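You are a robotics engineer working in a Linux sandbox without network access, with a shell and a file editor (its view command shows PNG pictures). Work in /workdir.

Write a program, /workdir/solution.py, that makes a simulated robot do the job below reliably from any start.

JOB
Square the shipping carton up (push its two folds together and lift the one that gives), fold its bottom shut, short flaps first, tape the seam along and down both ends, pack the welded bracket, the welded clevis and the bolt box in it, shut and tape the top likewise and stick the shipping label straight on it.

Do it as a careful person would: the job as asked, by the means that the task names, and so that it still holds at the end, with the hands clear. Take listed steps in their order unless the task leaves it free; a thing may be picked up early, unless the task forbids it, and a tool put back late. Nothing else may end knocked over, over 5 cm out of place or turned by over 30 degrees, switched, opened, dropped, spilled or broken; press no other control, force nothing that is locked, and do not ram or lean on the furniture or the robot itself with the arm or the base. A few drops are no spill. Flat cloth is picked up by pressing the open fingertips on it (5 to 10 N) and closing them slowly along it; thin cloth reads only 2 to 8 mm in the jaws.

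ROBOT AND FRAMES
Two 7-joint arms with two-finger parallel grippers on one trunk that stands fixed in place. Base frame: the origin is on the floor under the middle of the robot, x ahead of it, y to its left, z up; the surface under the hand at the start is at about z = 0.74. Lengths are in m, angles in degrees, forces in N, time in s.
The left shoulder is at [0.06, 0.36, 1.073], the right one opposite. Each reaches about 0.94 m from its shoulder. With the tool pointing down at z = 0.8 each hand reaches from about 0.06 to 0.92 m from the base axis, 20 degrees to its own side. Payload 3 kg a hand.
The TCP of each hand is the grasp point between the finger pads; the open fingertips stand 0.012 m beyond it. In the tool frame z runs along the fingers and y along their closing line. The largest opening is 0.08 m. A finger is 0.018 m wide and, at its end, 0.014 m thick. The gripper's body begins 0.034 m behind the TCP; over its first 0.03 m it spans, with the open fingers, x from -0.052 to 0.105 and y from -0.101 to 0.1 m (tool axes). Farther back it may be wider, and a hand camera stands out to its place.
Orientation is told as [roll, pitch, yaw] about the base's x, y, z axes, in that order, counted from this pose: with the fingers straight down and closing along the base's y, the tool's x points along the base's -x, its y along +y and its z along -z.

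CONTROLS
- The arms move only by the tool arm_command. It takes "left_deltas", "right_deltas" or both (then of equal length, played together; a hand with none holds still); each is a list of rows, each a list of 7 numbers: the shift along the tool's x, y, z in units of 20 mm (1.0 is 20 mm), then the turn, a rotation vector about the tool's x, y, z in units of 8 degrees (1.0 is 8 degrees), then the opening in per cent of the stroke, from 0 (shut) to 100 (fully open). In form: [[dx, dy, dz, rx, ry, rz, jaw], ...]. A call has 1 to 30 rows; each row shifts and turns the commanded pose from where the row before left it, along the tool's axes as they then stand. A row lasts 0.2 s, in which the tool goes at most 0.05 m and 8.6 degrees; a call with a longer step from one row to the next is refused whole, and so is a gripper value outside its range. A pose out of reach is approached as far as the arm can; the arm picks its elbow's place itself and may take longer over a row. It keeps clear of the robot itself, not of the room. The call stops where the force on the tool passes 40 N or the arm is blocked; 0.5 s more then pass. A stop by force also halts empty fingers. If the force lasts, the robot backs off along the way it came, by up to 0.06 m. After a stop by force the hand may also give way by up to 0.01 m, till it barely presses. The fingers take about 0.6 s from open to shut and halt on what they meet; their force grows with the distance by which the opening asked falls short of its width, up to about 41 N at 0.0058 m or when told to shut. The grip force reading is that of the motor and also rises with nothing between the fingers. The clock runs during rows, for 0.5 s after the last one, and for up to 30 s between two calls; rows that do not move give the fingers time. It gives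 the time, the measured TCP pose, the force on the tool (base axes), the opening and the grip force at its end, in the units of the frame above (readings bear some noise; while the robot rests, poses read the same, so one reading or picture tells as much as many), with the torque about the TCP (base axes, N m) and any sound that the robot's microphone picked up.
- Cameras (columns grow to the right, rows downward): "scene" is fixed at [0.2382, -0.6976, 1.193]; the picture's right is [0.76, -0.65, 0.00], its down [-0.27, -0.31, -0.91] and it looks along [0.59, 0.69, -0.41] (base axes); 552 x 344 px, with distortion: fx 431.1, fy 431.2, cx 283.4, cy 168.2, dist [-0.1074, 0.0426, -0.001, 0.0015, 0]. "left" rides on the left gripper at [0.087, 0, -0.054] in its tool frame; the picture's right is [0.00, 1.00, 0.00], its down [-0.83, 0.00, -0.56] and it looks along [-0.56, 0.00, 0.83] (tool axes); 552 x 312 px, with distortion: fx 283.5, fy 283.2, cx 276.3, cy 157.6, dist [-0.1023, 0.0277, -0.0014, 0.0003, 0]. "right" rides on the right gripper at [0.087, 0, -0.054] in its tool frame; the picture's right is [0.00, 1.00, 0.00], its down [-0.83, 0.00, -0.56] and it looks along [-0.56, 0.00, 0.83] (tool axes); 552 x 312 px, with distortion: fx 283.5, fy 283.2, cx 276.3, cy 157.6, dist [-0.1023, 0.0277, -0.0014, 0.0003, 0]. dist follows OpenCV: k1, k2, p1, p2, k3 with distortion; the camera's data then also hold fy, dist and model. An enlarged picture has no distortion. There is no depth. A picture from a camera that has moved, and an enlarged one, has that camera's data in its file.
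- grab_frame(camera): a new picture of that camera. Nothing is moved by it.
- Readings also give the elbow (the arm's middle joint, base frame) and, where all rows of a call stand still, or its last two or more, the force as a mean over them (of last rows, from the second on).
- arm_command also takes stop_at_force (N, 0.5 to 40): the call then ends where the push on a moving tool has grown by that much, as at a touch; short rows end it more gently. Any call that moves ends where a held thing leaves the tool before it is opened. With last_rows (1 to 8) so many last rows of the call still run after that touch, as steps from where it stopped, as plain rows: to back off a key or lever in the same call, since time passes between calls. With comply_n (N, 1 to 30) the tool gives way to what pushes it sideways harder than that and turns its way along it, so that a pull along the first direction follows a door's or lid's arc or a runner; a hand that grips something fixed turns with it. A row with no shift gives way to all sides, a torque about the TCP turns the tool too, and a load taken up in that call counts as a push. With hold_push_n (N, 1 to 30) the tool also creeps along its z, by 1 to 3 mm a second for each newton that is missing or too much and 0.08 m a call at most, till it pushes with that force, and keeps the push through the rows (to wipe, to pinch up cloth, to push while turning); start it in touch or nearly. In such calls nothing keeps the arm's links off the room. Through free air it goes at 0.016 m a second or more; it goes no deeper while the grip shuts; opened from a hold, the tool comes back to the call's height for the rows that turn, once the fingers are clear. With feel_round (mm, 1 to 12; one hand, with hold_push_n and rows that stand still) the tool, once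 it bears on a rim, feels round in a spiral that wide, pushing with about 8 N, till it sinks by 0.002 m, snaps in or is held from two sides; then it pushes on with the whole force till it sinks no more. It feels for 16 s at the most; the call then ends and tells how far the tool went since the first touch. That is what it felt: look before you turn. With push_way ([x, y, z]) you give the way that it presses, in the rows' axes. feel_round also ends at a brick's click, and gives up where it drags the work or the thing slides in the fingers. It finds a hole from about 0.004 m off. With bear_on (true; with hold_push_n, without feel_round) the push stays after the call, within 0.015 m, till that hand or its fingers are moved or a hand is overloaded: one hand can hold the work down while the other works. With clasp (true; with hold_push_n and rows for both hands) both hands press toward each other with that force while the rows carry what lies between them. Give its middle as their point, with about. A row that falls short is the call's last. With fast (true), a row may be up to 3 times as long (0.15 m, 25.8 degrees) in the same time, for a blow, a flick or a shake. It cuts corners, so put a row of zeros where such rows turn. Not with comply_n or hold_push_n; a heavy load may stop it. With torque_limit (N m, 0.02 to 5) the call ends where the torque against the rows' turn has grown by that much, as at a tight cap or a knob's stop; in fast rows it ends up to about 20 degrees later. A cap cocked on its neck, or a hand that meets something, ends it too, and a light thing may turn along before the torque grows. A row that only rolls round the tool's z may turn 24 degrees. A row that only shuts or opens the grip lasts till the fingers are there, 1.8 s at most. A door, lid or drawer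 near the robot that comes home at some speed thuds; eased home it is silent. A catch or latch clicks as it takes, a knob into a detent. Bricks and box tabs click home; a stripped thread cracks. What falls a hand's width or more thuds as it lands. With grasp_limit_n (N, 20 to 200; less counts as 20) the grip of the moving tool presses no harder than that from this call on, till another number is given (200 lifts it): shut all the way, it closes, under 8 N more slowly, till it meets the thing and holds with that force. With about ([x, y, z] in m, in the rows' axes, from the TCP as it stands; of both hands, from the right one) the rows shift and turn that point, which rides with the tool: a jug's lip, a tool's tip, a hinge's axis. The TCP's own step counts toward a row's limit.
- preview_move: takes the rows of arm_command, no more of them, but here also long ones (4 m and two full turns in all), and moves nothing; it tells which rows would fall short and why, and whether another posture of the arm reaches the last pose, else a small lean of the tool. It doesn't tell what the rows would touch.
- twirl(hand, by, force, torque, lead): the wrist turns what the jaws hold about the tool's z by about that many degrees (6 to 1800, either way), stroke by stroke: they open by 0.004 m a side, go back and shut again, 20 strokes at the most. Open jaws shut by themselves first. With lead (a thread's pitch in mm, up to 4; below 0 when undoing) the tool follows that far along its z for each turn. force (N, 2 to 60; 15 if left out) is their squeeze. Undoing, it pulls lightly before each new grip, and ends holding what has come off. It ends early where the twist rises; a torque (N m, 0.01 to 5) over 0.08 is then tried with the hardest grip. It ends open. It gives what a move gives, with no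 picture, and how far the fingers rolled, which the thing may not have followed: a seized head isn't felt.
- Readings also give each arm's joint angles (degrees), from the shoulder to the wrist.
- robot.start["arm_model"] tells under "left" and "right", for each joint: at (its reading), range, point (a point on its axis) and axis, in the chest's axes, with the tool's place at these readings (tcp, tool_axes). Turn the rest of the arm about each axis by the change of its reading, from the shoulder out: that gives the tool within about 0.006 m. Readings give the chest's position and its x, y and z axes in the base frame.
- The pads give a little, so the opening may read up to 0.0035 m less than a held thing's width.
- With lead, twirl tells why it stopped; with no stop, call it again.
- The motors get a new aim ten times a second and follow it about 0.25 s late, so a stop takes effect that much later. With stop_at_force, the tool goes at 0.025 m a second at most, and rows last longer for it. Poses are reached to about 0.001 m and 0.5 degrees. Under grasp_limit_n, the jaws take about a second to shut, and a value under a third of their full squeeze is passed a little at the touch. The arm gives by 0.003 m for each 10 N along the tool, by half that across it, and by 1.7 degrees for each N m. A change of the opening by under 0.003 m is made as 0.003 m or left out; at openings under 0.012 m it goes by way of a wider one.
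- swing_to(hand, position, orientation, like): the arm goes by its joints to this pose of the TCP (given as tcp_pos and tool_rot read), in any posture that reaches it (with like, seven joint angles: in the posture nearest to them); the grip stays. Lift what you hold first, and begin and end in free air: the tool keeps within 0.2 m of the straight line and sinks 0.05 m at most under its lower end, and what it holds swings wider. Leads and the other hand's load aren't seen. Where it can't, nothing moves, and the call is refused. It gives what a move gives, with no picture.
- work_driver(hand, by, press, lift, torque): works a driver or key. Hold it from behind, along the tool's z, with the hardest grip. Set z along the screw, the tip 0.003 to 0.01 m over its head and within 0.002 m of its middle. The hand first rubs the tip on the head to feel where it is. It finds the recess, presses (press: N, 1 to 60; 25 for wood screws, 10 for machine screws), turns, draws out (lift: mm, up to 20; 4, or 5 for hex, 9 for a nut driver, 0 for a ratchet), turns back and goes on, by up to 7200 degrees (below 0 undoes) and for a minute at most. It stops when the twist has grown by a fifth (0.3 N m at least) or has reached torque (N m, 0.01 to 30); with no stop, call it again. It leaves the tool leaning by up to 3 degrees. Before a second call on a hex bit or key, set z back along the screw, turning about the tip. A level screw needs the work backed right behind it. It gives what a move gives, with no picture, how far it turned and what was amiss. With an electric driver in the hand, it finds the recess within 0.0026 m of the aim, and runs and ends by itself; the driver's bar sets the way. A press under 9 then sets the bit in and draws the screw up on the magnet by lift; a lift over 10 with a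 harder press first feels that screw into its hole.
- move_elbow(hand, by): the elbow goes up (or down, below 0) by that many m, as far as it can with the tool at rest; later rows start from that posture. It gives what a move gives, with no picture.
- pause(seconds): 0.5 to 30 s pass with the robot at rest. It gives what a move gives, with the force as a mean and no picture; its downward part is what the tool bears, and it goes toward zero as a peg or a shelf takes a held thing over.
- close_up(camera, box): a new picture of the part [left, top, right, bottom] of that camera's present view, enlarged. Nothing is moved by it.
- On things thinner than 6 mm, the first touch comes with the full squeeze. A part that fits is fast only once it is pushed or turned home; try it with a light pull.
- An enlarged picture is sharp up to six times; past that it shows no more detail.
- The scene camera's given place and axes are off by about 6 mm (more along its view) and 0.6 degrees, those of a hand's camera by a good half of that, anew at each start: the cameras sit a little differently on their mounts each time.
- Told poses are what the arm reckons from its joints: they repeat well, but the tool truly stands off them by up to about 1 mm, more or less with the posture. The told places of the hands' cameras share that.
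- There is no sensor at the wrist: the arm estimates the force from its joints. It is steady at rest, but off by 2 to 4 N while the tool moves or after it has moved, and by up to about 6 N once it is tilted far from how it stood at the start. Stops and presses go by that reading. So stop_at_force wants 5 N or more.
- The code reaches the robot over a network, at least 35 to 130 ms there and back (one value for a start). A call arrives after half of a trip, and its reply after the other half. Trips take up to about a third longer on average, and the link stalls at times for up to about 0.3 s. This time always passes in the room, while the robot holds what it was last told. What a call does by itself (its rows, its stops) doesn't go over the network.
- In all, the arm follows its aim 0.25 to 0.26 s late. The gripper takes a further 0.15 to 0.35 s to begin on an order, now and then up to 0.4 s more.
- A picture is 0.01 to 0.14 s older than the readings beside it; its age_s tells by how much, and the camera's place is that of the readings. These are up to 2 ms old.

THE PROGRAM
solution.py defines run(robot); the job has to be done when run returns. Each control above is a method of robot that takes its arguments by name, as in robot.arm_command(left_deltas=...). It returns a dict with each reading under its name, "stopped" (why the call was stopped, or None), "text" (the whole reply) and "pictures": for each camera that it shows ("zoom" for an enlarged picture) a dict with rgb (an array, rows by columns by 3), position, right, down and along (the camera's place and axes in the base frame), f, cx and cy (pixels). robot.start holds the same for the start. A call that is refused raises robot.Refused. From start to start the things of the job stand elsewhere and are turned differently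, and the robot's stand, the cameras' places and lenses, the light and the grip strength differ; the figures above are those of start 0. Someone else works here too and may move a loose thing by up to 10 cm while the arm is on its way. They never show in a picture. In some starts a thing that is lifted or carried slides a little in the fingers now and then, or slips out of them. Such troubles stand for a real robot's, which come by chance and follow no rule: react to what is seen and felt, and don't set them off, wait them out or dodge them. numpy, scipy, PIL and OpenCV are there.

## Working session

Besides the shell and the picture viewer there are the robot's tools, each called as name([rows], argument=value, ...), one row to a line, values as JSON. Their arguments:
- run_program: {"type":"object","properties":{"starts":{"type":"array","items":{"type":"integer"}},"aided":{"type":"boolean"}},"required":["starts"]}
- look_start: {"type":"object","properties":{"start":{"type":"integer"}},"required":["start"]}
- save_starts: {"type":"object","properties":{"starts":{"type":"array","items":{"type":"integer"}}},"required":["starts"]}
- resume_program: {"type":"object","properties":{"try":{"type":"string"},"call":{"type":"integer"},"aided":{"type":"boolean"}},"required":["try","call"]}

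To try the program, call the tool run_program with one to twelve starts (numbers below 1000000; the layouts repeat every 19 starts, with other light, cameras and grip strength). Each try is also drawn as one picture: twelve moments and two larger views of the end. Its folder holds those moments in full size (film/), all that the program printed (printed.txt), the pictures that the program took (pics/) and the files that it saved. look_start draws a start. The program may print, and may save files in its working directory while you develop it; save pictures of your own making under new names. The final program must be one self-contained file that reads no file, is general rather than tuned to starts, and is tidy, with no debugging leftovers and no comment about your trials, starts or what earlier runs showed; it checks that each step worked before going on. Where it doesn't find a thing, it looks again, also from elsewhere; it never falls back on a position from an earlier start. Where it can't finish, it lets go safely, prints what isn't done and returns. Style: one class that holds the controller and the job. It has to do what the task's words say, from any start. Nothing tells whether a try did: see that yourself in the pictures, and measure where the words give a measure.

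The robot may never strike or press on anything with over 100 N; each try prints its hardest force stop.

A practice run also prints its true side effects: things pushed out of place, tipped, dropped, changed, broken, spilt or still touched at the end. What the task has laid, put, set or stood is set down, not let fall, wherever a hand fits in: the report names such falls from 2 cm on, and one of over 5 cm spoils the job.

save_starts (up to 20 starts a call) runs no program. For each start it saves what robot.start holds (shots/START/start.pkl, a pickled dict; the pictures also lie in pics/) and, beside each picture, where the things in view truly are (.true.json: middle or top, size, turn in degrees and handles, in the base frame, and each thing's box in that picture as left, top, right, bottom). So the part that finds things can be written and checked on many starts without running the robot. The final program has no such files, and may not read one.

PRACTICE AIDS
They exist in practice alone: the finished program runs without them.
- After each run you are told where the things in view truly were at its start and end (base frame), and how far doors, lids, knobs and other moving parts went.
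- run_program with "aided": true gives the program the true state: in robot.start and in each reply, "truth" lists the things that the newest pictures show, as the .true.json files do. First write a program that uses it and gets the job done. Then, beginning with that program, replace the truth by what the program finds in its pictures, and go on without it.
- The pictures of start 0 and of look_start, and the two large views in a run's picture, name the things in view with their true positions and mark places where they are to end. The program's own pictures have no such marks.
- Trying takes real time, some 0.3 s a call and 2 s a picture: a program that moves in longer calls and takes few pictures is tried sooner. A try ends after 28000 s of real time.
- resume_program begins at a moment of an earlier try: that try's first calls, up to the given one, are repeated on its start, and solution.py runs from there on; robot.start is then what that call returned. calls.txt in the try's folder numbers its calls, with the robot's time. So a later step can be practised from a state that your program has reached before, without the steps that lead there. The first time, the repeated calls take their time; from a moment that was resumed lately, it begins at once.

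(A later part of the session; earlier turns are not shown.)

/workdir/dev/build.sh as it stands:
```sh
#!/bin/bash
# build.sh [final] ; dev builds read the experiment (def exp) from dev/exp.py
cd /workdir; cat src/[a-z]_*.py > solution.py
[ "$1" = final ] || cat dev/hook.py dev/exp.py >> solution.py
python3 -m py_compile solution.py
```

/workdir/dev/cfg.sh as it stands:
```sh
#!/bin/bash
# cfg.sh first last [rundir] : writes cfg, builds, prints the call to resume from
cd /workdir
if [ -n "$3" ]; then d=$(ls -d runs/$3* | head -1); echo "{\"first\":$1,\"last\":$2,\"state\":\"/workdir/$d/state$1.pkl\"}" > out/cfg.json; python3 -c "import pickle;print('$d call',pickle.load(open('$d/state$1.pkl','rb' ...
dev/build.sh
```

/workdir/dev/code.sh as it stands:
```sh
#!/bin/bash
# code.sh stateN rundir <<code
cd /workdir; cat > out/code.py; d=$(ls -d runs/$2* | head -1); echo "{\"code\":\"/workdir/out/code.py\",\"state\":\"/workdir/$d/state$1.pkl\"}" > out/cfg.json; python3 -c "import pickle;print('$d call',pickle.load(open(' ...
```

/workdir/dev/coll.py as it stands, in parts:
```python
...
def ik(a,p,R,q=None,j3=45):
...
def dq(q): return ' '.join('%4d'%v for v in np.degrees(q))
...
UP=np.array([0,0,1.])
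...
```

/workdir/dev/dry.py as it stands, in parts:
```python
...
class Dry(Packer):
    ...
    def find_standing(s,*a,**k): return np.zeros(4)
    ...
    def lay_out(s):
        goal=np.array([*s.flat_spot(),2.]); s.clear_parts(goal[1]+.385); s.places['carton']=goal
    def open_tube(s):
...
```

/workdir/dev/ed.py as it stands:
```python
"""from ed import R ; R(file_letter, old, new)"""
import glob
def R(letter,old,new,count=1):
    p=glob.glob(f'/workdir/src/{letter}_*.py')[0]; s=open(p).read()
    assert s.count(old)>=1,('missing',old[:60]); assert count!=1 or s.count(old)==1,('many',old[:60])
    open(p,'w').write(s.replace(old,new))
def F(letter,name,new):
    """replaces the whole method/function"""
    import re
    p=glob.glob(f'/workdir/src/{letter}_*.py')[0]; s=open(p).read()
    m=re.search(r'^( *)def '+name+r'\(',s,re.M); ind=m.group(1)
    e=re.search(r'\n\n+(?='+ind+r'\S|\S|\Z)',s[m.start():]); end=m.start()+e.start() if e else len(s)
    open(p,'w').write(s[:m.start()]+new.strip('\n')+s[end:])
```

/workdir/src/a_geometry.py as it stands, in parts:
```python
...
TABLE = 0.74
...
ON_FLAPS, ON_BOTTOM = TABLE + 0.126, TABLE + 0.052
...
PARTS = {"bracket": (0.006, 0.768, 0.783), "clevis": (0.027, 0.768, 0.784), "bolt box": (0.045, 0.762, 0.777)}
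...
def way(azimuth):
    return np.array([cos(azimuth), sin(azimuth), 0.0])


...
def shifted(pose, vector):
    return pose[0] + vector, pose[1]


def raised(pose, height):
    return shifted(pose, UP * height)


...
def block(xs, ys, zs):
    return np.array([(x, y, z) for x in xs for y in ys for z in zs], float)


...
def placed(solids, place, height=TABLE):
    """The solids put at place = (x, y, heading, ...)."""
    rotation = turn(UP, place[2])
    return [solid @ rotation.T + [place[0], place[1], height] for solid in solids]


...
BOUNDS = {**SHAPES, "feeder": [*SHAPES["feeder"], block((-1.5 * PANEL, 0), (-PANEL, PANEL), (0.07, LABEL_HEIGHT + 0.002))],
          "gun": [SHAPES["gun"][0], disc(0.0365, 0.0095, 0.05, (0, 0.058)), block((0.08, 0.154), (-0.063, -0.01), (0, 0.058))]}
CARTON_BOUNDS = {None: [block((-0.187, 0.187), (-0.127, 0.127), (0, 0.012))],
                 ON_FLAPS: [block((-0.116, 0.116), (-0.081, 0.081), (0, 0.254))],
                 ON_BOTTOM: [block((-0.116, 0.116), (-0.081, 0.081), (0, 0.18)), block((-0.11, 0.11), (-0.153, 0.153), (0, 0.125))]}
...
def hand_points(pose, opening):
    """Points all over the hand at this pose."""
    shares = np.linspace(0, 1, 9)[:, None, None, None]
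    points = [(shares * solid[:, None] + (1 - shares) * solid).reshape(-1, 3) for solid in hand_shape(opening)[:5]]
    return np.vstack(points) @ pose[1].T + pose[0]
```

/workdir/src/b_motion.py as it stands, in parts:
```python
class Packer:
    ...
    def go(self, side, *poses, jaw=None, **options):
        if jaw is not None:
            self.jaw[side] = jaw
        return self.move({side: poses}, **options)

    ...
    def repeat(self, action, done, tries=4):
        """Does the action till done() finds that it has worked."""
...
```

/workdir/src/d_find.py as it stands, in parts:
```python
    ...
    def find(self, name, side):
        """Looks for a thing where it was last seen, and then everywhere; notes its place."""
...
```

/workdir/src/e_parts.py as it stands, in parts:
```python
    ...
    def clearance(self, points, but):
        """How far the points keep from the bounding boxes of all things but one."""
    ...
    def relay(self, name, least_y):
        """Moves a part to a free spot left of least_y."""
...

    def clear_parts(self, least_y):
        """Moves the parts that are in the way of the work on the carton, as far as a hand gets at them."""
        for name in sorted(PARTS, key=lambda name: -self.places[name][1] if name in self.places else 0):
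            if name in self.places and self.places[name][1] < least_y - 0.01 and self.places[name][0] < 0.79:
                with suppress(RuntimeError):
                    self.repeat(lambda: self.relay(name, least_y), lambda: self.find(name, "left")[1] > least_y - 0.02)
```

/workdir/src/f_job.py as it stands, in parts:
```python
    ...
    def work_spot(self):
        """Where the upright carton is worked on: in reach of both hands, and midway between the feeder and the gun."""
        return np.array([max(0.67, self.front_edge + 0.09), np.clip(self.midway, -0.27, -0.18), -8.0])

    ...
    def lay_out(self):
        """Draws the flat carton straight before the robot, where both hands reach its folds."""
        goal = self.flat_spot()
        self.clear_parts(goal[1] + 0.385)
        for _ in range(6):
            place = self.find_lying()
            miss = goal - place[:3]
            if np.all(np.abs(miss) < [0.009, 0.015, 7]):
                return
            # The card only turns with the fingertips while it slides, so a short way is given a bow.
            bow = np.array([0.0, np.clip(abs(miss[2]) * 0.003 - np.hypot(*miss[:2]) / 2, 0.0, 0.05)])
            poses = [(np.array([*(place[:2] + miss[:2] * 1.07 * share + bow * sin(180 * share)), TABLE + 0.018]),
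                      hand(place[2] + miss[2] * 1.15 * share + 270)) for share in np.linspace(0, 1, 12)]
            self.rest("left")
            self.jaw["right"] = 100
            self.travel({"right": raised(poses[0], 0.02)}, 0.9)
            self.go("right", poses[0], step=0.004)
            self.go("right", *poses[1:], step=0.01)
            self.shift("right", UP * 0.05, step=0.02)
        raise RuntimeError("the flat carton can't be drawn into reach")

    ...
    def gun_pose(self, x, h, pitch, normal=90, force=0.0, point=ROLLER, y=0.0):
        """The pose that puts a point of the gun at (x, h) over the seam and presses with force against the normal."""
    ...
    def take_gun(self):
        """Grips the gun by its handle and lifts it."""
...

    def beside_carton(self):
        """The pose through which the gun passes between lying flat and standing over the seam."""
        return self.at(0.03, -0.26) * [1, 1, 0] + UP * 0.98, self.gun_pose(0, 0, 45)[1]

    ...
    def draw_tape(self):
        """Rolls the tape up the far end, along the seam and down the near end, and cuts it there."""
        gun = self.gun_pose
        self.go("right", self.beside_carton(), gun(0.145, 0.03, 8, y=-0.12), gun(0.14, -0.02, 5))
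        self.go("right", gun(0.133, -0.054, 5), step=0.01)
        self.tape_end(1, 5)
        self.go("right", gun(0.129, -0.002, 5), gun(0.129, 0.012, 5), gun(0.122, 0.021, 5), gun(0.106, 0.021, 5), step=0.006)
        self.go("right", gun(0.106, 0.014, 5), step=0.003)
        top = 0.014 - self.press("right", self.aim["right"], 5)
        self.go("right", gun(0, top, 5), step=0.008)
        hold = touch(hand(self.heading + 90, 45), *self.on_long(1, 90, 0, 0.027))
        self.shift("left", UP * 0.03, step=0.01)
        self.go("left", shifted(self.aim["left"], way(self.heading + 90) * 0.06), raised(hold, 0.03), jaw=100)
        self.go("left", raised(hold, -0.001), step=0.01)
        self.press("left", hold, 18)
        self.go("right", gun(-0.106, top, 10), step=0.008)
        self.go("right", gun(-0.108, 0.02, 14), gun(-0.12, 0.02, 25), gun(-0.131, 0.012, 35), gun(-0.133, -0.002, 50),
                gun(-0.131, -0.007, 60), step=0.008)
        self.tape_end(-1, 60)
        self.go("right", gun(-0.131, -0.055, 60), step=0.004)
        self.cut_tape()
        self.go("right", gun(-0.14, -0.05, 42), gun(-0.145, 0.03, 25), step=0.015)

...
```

```bash
cd /workdir/dev; python3 - <<'E'
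from ed import *
R('f','self.clear_parts(goal[1] + 0.385)','self.clear_parts(goal[1] + 0.41)')
F('e','clear_parts','''
    def clear_parts(self, least_y):
        """Moves the parts that are in the way of the work on the carton, as far as a hand gets at them."""
        def clear(place):
            return place[0] > 0.79 or place[1] > least_y - (0.06 if place[0] > self.front_edge + 0.15 else 0.01)

        for name in sorted(PARTS, key=lambda name: -self.places[name][1]):
            if not clear(self.places[name]):
                with suppress(RuntimeError):
                    self.repeat(lambda: self.relay(name, least_y), lambda: clear(self.find(name, "left")))
''')
R('f','''    def beside_carton(self):''','''    def gun_route(self):
        """Poses that stand the gun up on its way to the far end of the carton, its head low over the work top."""
        (start, facing), (end, upright) = self.carried[2], self.gun_pose(0.145, 0, 5, y=-0.13)
        bulk = np.vstack(placed(BOUNDS["gun"], self.places["gun"])) - start
        spin = Rotation.from_matrix(upright @ facing.T).as_rotvec()
        route = []
        for share in np.linspace(0.1, 1, 10):
            rotation = Rotation.from_rotvec(spin * share).as_matrix()
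            height = TABLE + 0.025 - (bulk @ rotation[2]).min()
            route.append(((start + (end - start) * share) * [1, 1, 0] + UP * height, rotation @ facing))
        return [*route, shifted(route[-1], way(self.heading + 90) * 0.13)]

    def beside_carton(self):''')
R('f','''        self.go("right", self.beside_carton(), gun(0.145, 0.03, 8, y=-0.12), gun(0.14, -0.02, 5))
        self.go("right", gun(0.133, -0.054, 5), step=0.01)
''','''        self.go("right", *self.gun_route(), gun(0.14, -0.054, 5))
        self.go("right", gun(0.133, -0.054, 5), step=0.01)
''')
s=open('dry.py').read()
s=s.replace("s.clear_parts(goal[1]+.385)","s.clear_parts(goal[1]+.41)")
open('dry.py','w').write(s)
E
python3 - <<'E'
from dry import *
import coll
for n in (0,7,5,12):
  for level in (ON_FLAPS,ON_BOTTOM)[:1+(n==0)]:
    j=Dry(n); j.level=level; j.places['carton']=np.array([*j.work_spot(),90]); j.find=lambda n,s:j.places[n]; j.take_gun(); g=j.carried[2]
    B=(np.vstack(placed(BOUNDS['gun'],j.places['gun']))-g[0])@g[1]; q,_=coll.ik(coll.Rr,*g,j3=0); print(n,level)
    CARTON_BOUNDS[ON_BOTTOM]=[block((-.116,.116),(-.081,.081),(0,.105))]
    for p in [*j.gun_route(),j.gun_pose(.14,-.054,5)]:
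        q,e=coll.ik(coll.Rr,*p,q=q,j3=0); H=hand_points(p,.02)
        print(' ',p[0],'gun clr %.3f hand z %.3f'%(j.clearance(B@p[1].T+p[0],'gun'),H[:,2].min()),'reach %.3f'%np.linalg.norm(p[0]-.207*p[1][:,2]-[.06,-.36,1.073]),coll.dq(q),'%.3f'%e)
E
```

```text
0 0.866
  [ 0.717 -0.466  0.821] gun clr 0.101 hand z 0.804 reach 0.629   -9   36    0  107   24   26  -31 0.000
  [ 0.727 -0.451  0.848] gun clr 0.092 hand z 0.830 reach 0.657   -9   36    0  101   24   39  -20 0.000
  [ 0.738 -0.436  0.876] gun clr 0.084 hand z 0.856 reach 0.684  -10   37    0   94   26   52  -10 0.000
  [ 0.749 -0.421  0.902] gun clr 0.075 hand z 0.879 reach 0.707  -11   39    0   86   30   63    0 0.000
  [ 0.759 -0.406  0.925] gun clr 0.069 hand z 0.900 reach 0.726  -11   42    0   79   35   72    9 0.000
  [ 0.77  -0.391  0.944] gun clr 0.067 hand z 0.913 reach 0.739  -12   44    0   74   41   79   19 0.000
  [ 0.781 -0.376  0.958] gun clr 0.060 hand z 0.925 reach 0.747  -13   46    0   70   48   83   28 0.000
  [ 0.791 -0.361  0.966] gun clr 0.056 hand z 0.935 reach 0.749  -13   48    0   69   56   84   38 0.000
  [ 0.802 -0.346  0.968] gun clr 0.041 hand z 0.936 reach 0.746  -12   49    0   70   64   83   46 0.000
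  [ 0.813 -0.331  0.964] gun clr 0.020 hand z 0.927 reach 0.739  -11   49    0   72   72   81   52 0.000
  [ 0.831 -0.203  0.964] gun clr 0.011 hand z 0.927 reach 0.740    0   50    0   72   78   72   55 0.000
  [ 0.826 -0.202  1.05 ] gun clr 0.006 hand z 1.012 reach 0.735    0   42    0   74   76   74   61 0.000
0 0.792
  [ 0.717 -0.466  0.821] gun clr 0.101 hand z 0.804 reach 0.629   -9   36    0  107   24   26  -31 0.000
  [ 0.727 -0.451  0.848] gun clr 0.092 hand z 0.830 reach 0.657   -9   36    0  101   24   39  -20 0.000
  [ 0.738 -0.436  0.876] gun clr 0.084 hand z 0.856 reach 0.684  -10   37    0   94   26   52  -10 0.000
  [ 0.749 -0.421  0.902] gun clr 0.075 hand z 0.879 reach 0.707  -11   39    0   86   30   63    0 0.000
  [ 0.759 -0.406  0.925] gun clr 0.069 hand z 0.900 reach 0.726  -11   42    0   79   35   72    9 0.000
  [ 0.77  -0.391  0.944] gun clr 0.080 hand z 0.913 reach 0.739  -12   44    0   74   41   79   19 0.000
  [ 0.781 -0.376  0.958] gun clr 0.079 hand z 0.925 reach 0.747  -13   46    0   70   48   83   28 0.000
  [ 0.791 -0.361  0.966] gun clr 0.067 hand z 0.935 reach 0.749  -13   48    0   69   56   84   38 0.000
  [ 0.802 -0.346  0.968] gun clr 0.047 hand z 0.936 reach 0.746  -12   49    0   70   64   83   46 0.000
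  [ 0.813 -0.331  0.964] gun clr 0.020 hand z 0.927 reach 0.739  -11   49    0   72   72   81   52 0.000
  [ 0.831 -0.203  0.964] gun clr 0.011 hand z 0.927 reach 0.740    0   50    0   72   78   72   55 0.000
  [ 0.826 -0.202  0.976] gun clr 0.006 hand z 0.938 reach 0.734    0   48    0   74   78   72   55 0.000
7 0.866
  [ 0.729 -0.536  0.82 ] gun clr 0.094 hand z 0.803 reach 0.662  -15   40    0   99   24   32  -40 0.000
  [ 0.738 -0.522  0.848] gun clr 0.085 hand z 0.829 reach 0.689  -16   41    0   92   23   45  -27 0.000
  [ 0.748 -0.507  0.875] gun clr 0.077 hand z 0.855 reach 0.714  -16   42    0   85   25   58  -16 0.000
  [ 0.757 -0.492  0.901] gun clr 0.073 hand z 0.878 reach 0.737  -17   45    0   76   28   70   -5 0.000
  [ 0.766 -0.477  0.924] gun clr 0.071 hand z 0.898 reach 0.754  -17   48    0   68   33   80    5 0.000
  [ 0.775 -0.462  0.943] gun clr 0.068 hand z 0.911 reach 0.767  -18   51    0   61   39   87   16 0.000
  [ 0.785 -0.448  0.958] gun clr 0.062 hand z 0.923 reach 0.773  -18   54    0   57   46   91   28 0.000
  [ 0.794 -0.433  0.966] gun clr 0.055 hand z 0.934 reach 0.773  -19   55    0   57   53   92   38 0.000
  [ 0.803 -0.418  0.968] gun clr 0.040 hand z 0.936 reach 0.768  -18   55    0   60   61   90   47 0.000
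  [ 0.813 -0.403  0.964] gun clr 0.020 hand z 0.927 reach 0.759  -17   54    0   65   69   87   54 0.000
  [ 0.831 -0.275  0.964] gun clr 0.011 hand z 0.927 reach 0.747   -6   51    0   69   75   77   55 0.000
  [ 0.826 -0.274  1.05 ] gun clr 0.006 hand z 1.012 reach 0.742   -7   43    0   71   73   79   60 0.000
5 0.866
  [ 0.732 -0.708  0.817] gun clr 0.228 hand z 0.800 reach 0.755  -30   55    0   70   21   54  -64 0.000
  [ 0.741 -0.676  0.843] gun clr 0.202 hand z 0.824 reach 0.771  -29   57    0   63   20   67  -48 0.000
  [ 0.75  -0.644  0.87 ] gun clr 0.178 hand z 0.849 reach 0.786  -27   60    0   52   21   80  -33 0.000
  [ 0.759 -0.613  0.897] gun clr 0.154 hand z 0.872 reach 0.799  -27   67    0   37   25   94  -17 0.000
  [ 0.768 -0.581  0.921] gun clr 0.132 hand z 0.886 reach 0.808  -28   69    8   31   24  100    0 0.007
  [ 0.777 -0.549  0.941] gun clr 0.110 hand z 0.901 reach 0.811  -28   68    9   33   29  102   13 0.013
  [ 0.786 -0.517  0.956] gun clr 0.095 hand z 0.915 reach 0.808  -28   69   10   32   37  103   28 0.009
  [ 0.795 -0.485  0.965] gun clr 0.080 hand z 0.928 reach 0.799  -23   69    0   33   53  103   40 0.000
  [ 0.804 -0.453  0.968] gun clr 0.054 hand z 0.934 reach 0.784  -21   60    0   50   61   96   47 0.000
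  [ 0.813 -0.421  0.964] gun clr 0.020 hand z 0.927 reach 0.764  -19   55    0   62   68   89   54 0.000
  [ 0.831 -0.293  0.964] gun clr 0.011 hand z 0.927 reach 0.749   -8   52    0   68   74   79   55 0.000
  [ 0.826 -0.292  1.05 ] gun clr 0.006 hand z 1.012 reach 0.745   -8   44    0   70   73   81   60 0.000
12 0.866
  [ 0.761 -0.609  0.821] gun clr 0.149 hand z 0.804 reach 0.715  -20   49    0   84   19   39  -36 0.000
  [ 0.767 -0.588  0.849] gun clr 0.135 hand z 0.830 reach 0.736  -20   49    0   78   20   52  -24 0.000
  [ 0.773 -0.567  0.876] gun clr 0.121 hand z 0.856 reach 0.755  -20   50    0   70   22   65  -13 0.000
  [ 0.778 -0.547  0.902] gun clr 0.106 hand z 0.880 reach 0.772  -20   53    0   61   26   77   -2 0.000
  [ 0.784 -0.526  0.925] gun clr 0.098 hand z 0.900 reach 0.785  -21   57    0   52   31   86    9 0.000
  [ 0.79  -0.505  0.944] gun clr 0.090 hand z 0.914 reach 0.792  -21   61    0   45   38   93   21 0.000
  [ 0.796 -0.484  0.958] gun clr 0.076 hand z 0.925 reach 0.793  -21   62    0   43   45   96   32 0.000
  [ 0.801 -0.463  0.966] gun clr 0.066 hand z 0.935 reach 0.789  -21   61    0   47   53   96   41 0.000
  [ 0.807 -0.442  0.968] gun clr 0.046 hand z 0.936 reach 0.779  -20   58    0   54   60   93   48 0.000
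  [ 0.813 -0.421  0.964] gun clr 0.020 hand z 0.927 reach 0.764  -19   55    0   62   68   89   54 0.000
  [ 0.831 -0.293  0.964] gun clr 0.011 hand z 0.927 reach 0.749   -8   52    0   68   74   79   55 0.000
  [ 0.826 -0.292  1.05 ] gun clr 0.006 hand z 1.012 reach 0.745   -8   44    0   70   73   81   60 0.000
```

```bash
cd /workdir/dev; python3 - <<'E'
from ed import *
F('f','gun_route','''
    def gun_route(self):
        """Poses that stand the gun up beside the carton and take it round to the far end, its head low over the work top."""
        start, facing = self.carried[2]
        corners = [self.gun_pose(x, 0, 5, y=y) for x, y in ((0.06, -0.17), (0.145, -0.13), (0.145, 0))]
        bulk = np.vstack(placed(BOUNDS["gun"], self.places["gun"])) - start
        spin = Rotation.from_matrix(corners[0][1] @ facing.T).as_rotvec()
        route = []
        for share in np.linspace(0.125, 1, 8):
            rotation = Rotation.from_rotvec(spin * share).as_matrix()
            height = TABLE + 0.025 - (bulk @ rotation[2]).min()
            route.append((np.array([*(start + (corners[0][0] - start) * share)[:2], height]), rotation @ facing))
        return route + [raised(corner, height - corner[0][2]) for corner in corners[1:]]
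''')
E
python3 - <<'E'
from dry import *
import coll
for n in (0,7,5,12,17):
    j=Dry(n); j.level=ON_FLAPS; j.places['carton']=np.array([*j.work_spot(),90]); j.find=lambda n,s:j.places[n]; j.take_gun(); g=j.carried[2]
    B=(np.vstack(placed(BOUNDS['gun'],j.places['gun']))-g[0])@g[1]
    R=j.gun_route(); print(n,[round(j.clearance(B@p[1].T+p[0],'gun'),3) for p in R],[round(np.linalg.norm(p[0]-.207*p[1][:,2]-[.06,-.36,1.073]),3) for p in R])
E
cd ..; dev/code.sh 3 071_start0 <<'E'
self.find_standing(90,90,sides=["right"])
E
ls -d runs/*start{57,103,106,107,108}; grep -l "left the\|leaves the\|slipped" runs/*/log.txt | head -20
```

```text
0 [np.float64(0.104), np.float64(0.098), np.float64(0.092), np.float64(0.086), np.float64(0.081), np.float64(0.075), np.float64(0.068), np.float64(0.06), np.float64(0.02), np.float64(0.011)] [np.float64(0.626), np.float64(0.65), np.float64(0.671), np.float64(0.686), np.float64(0.692), np.float64(0.689), np.float64(0.678), np.float64(0.66), np.float64(0.739), np.float64(0.74)]
7 [np.float64(0.097), np.float64(0.091), np.float64(0.086), np.float64(0.081), np.float64(0.077), np.float64(0.073), np.float64(0.067), np.float64(0.06), np.float64(0.02), np.float64(0.011)] [np.float64(0.659), np.float64(0.683), np.float64(0.703), np.float64(0.717), np.float64(0.722), np.float64(0.718), np.float64(0.705), np.float64(0.684), np.float64(0.759), np.float64(0.747)]
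5 [np.float64(0.226), np.float64(0.2), np.float64(0.175), np.float64(0.152), np.float64(0.13), np.float64(0.107), np.float64(0.085), np.float64(0.06), np.float64(0.02), np.float64(0.011)] [np.float64(0.751), np.float64(0.763), np.float64(0.772), np.float64(0.774), np.float64(0.768), np.float64(0.752), np.float64(0.725), np.float64(0.691), np.float64(0.764), np.float64(0.749)]
12 [np.float64(0.15), np.float64(0.138), np.float64(0.125), np.float64(0.113), np.float64(0.101), np.float64(0.088), np.float64(0.075), np.float64(0.06), np.float64(0.02), np.float64(0.011)] [np.float64(0.711), np.float64(0.728), np.float64(0.741), np.float64(0.749), np.float64(0.747), np.float64(0.737), np.float64(0.718), np.float64(0.691), np.float64(0.764), np.float64(0.749)]
17 [np.float64(0.181), np.float64(0.161), np.float64(0.144), np.float64(0.128), np.float64(0.111), np.float64(0.095), np.float64(0.079), np.float64(0.06), np.float64(0.02), np.float64(0.011)] [np.float64(0.705), np.float64(0.723), np.float64(0.739), np.float64(0.748), np.float64(0.748), np.float64(0.738), np.float64(0.719), np.float64(0.691), np.float64(0.764), np.float64(0.749)]
runs/071_start0 call 119
runs/049_start57
runs/050_start57
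runs/051_start57
runs/052_start57
runs/053_start57
runs/054_start57
runs/055_start57
runs/056_start57
runs/057_start57
runs/058_start57
runs/059_start57
runs/060_start103
runs/060_start106
runs/060_start107
runs/060_start108
runs/061_start57
runs/062_start57
runs/063_start57
runs/064_start57
runs/065_start57
runs/066_start57
runs/067_start57
runs/068_start57
runs/069_start57
runs/070_start57
runs/057_start57/log.txt
runs/059_start57/log.txt
runs/060_start103/log.txt
runs/060_start106/log.txt
runs/060_start107/log.txt
runs/060_start108/log.txt
runs/069_start57/log.txt
```

```bash
cd /workdir
dev/cfg.sh 0 8
```

```text
(no output)
```

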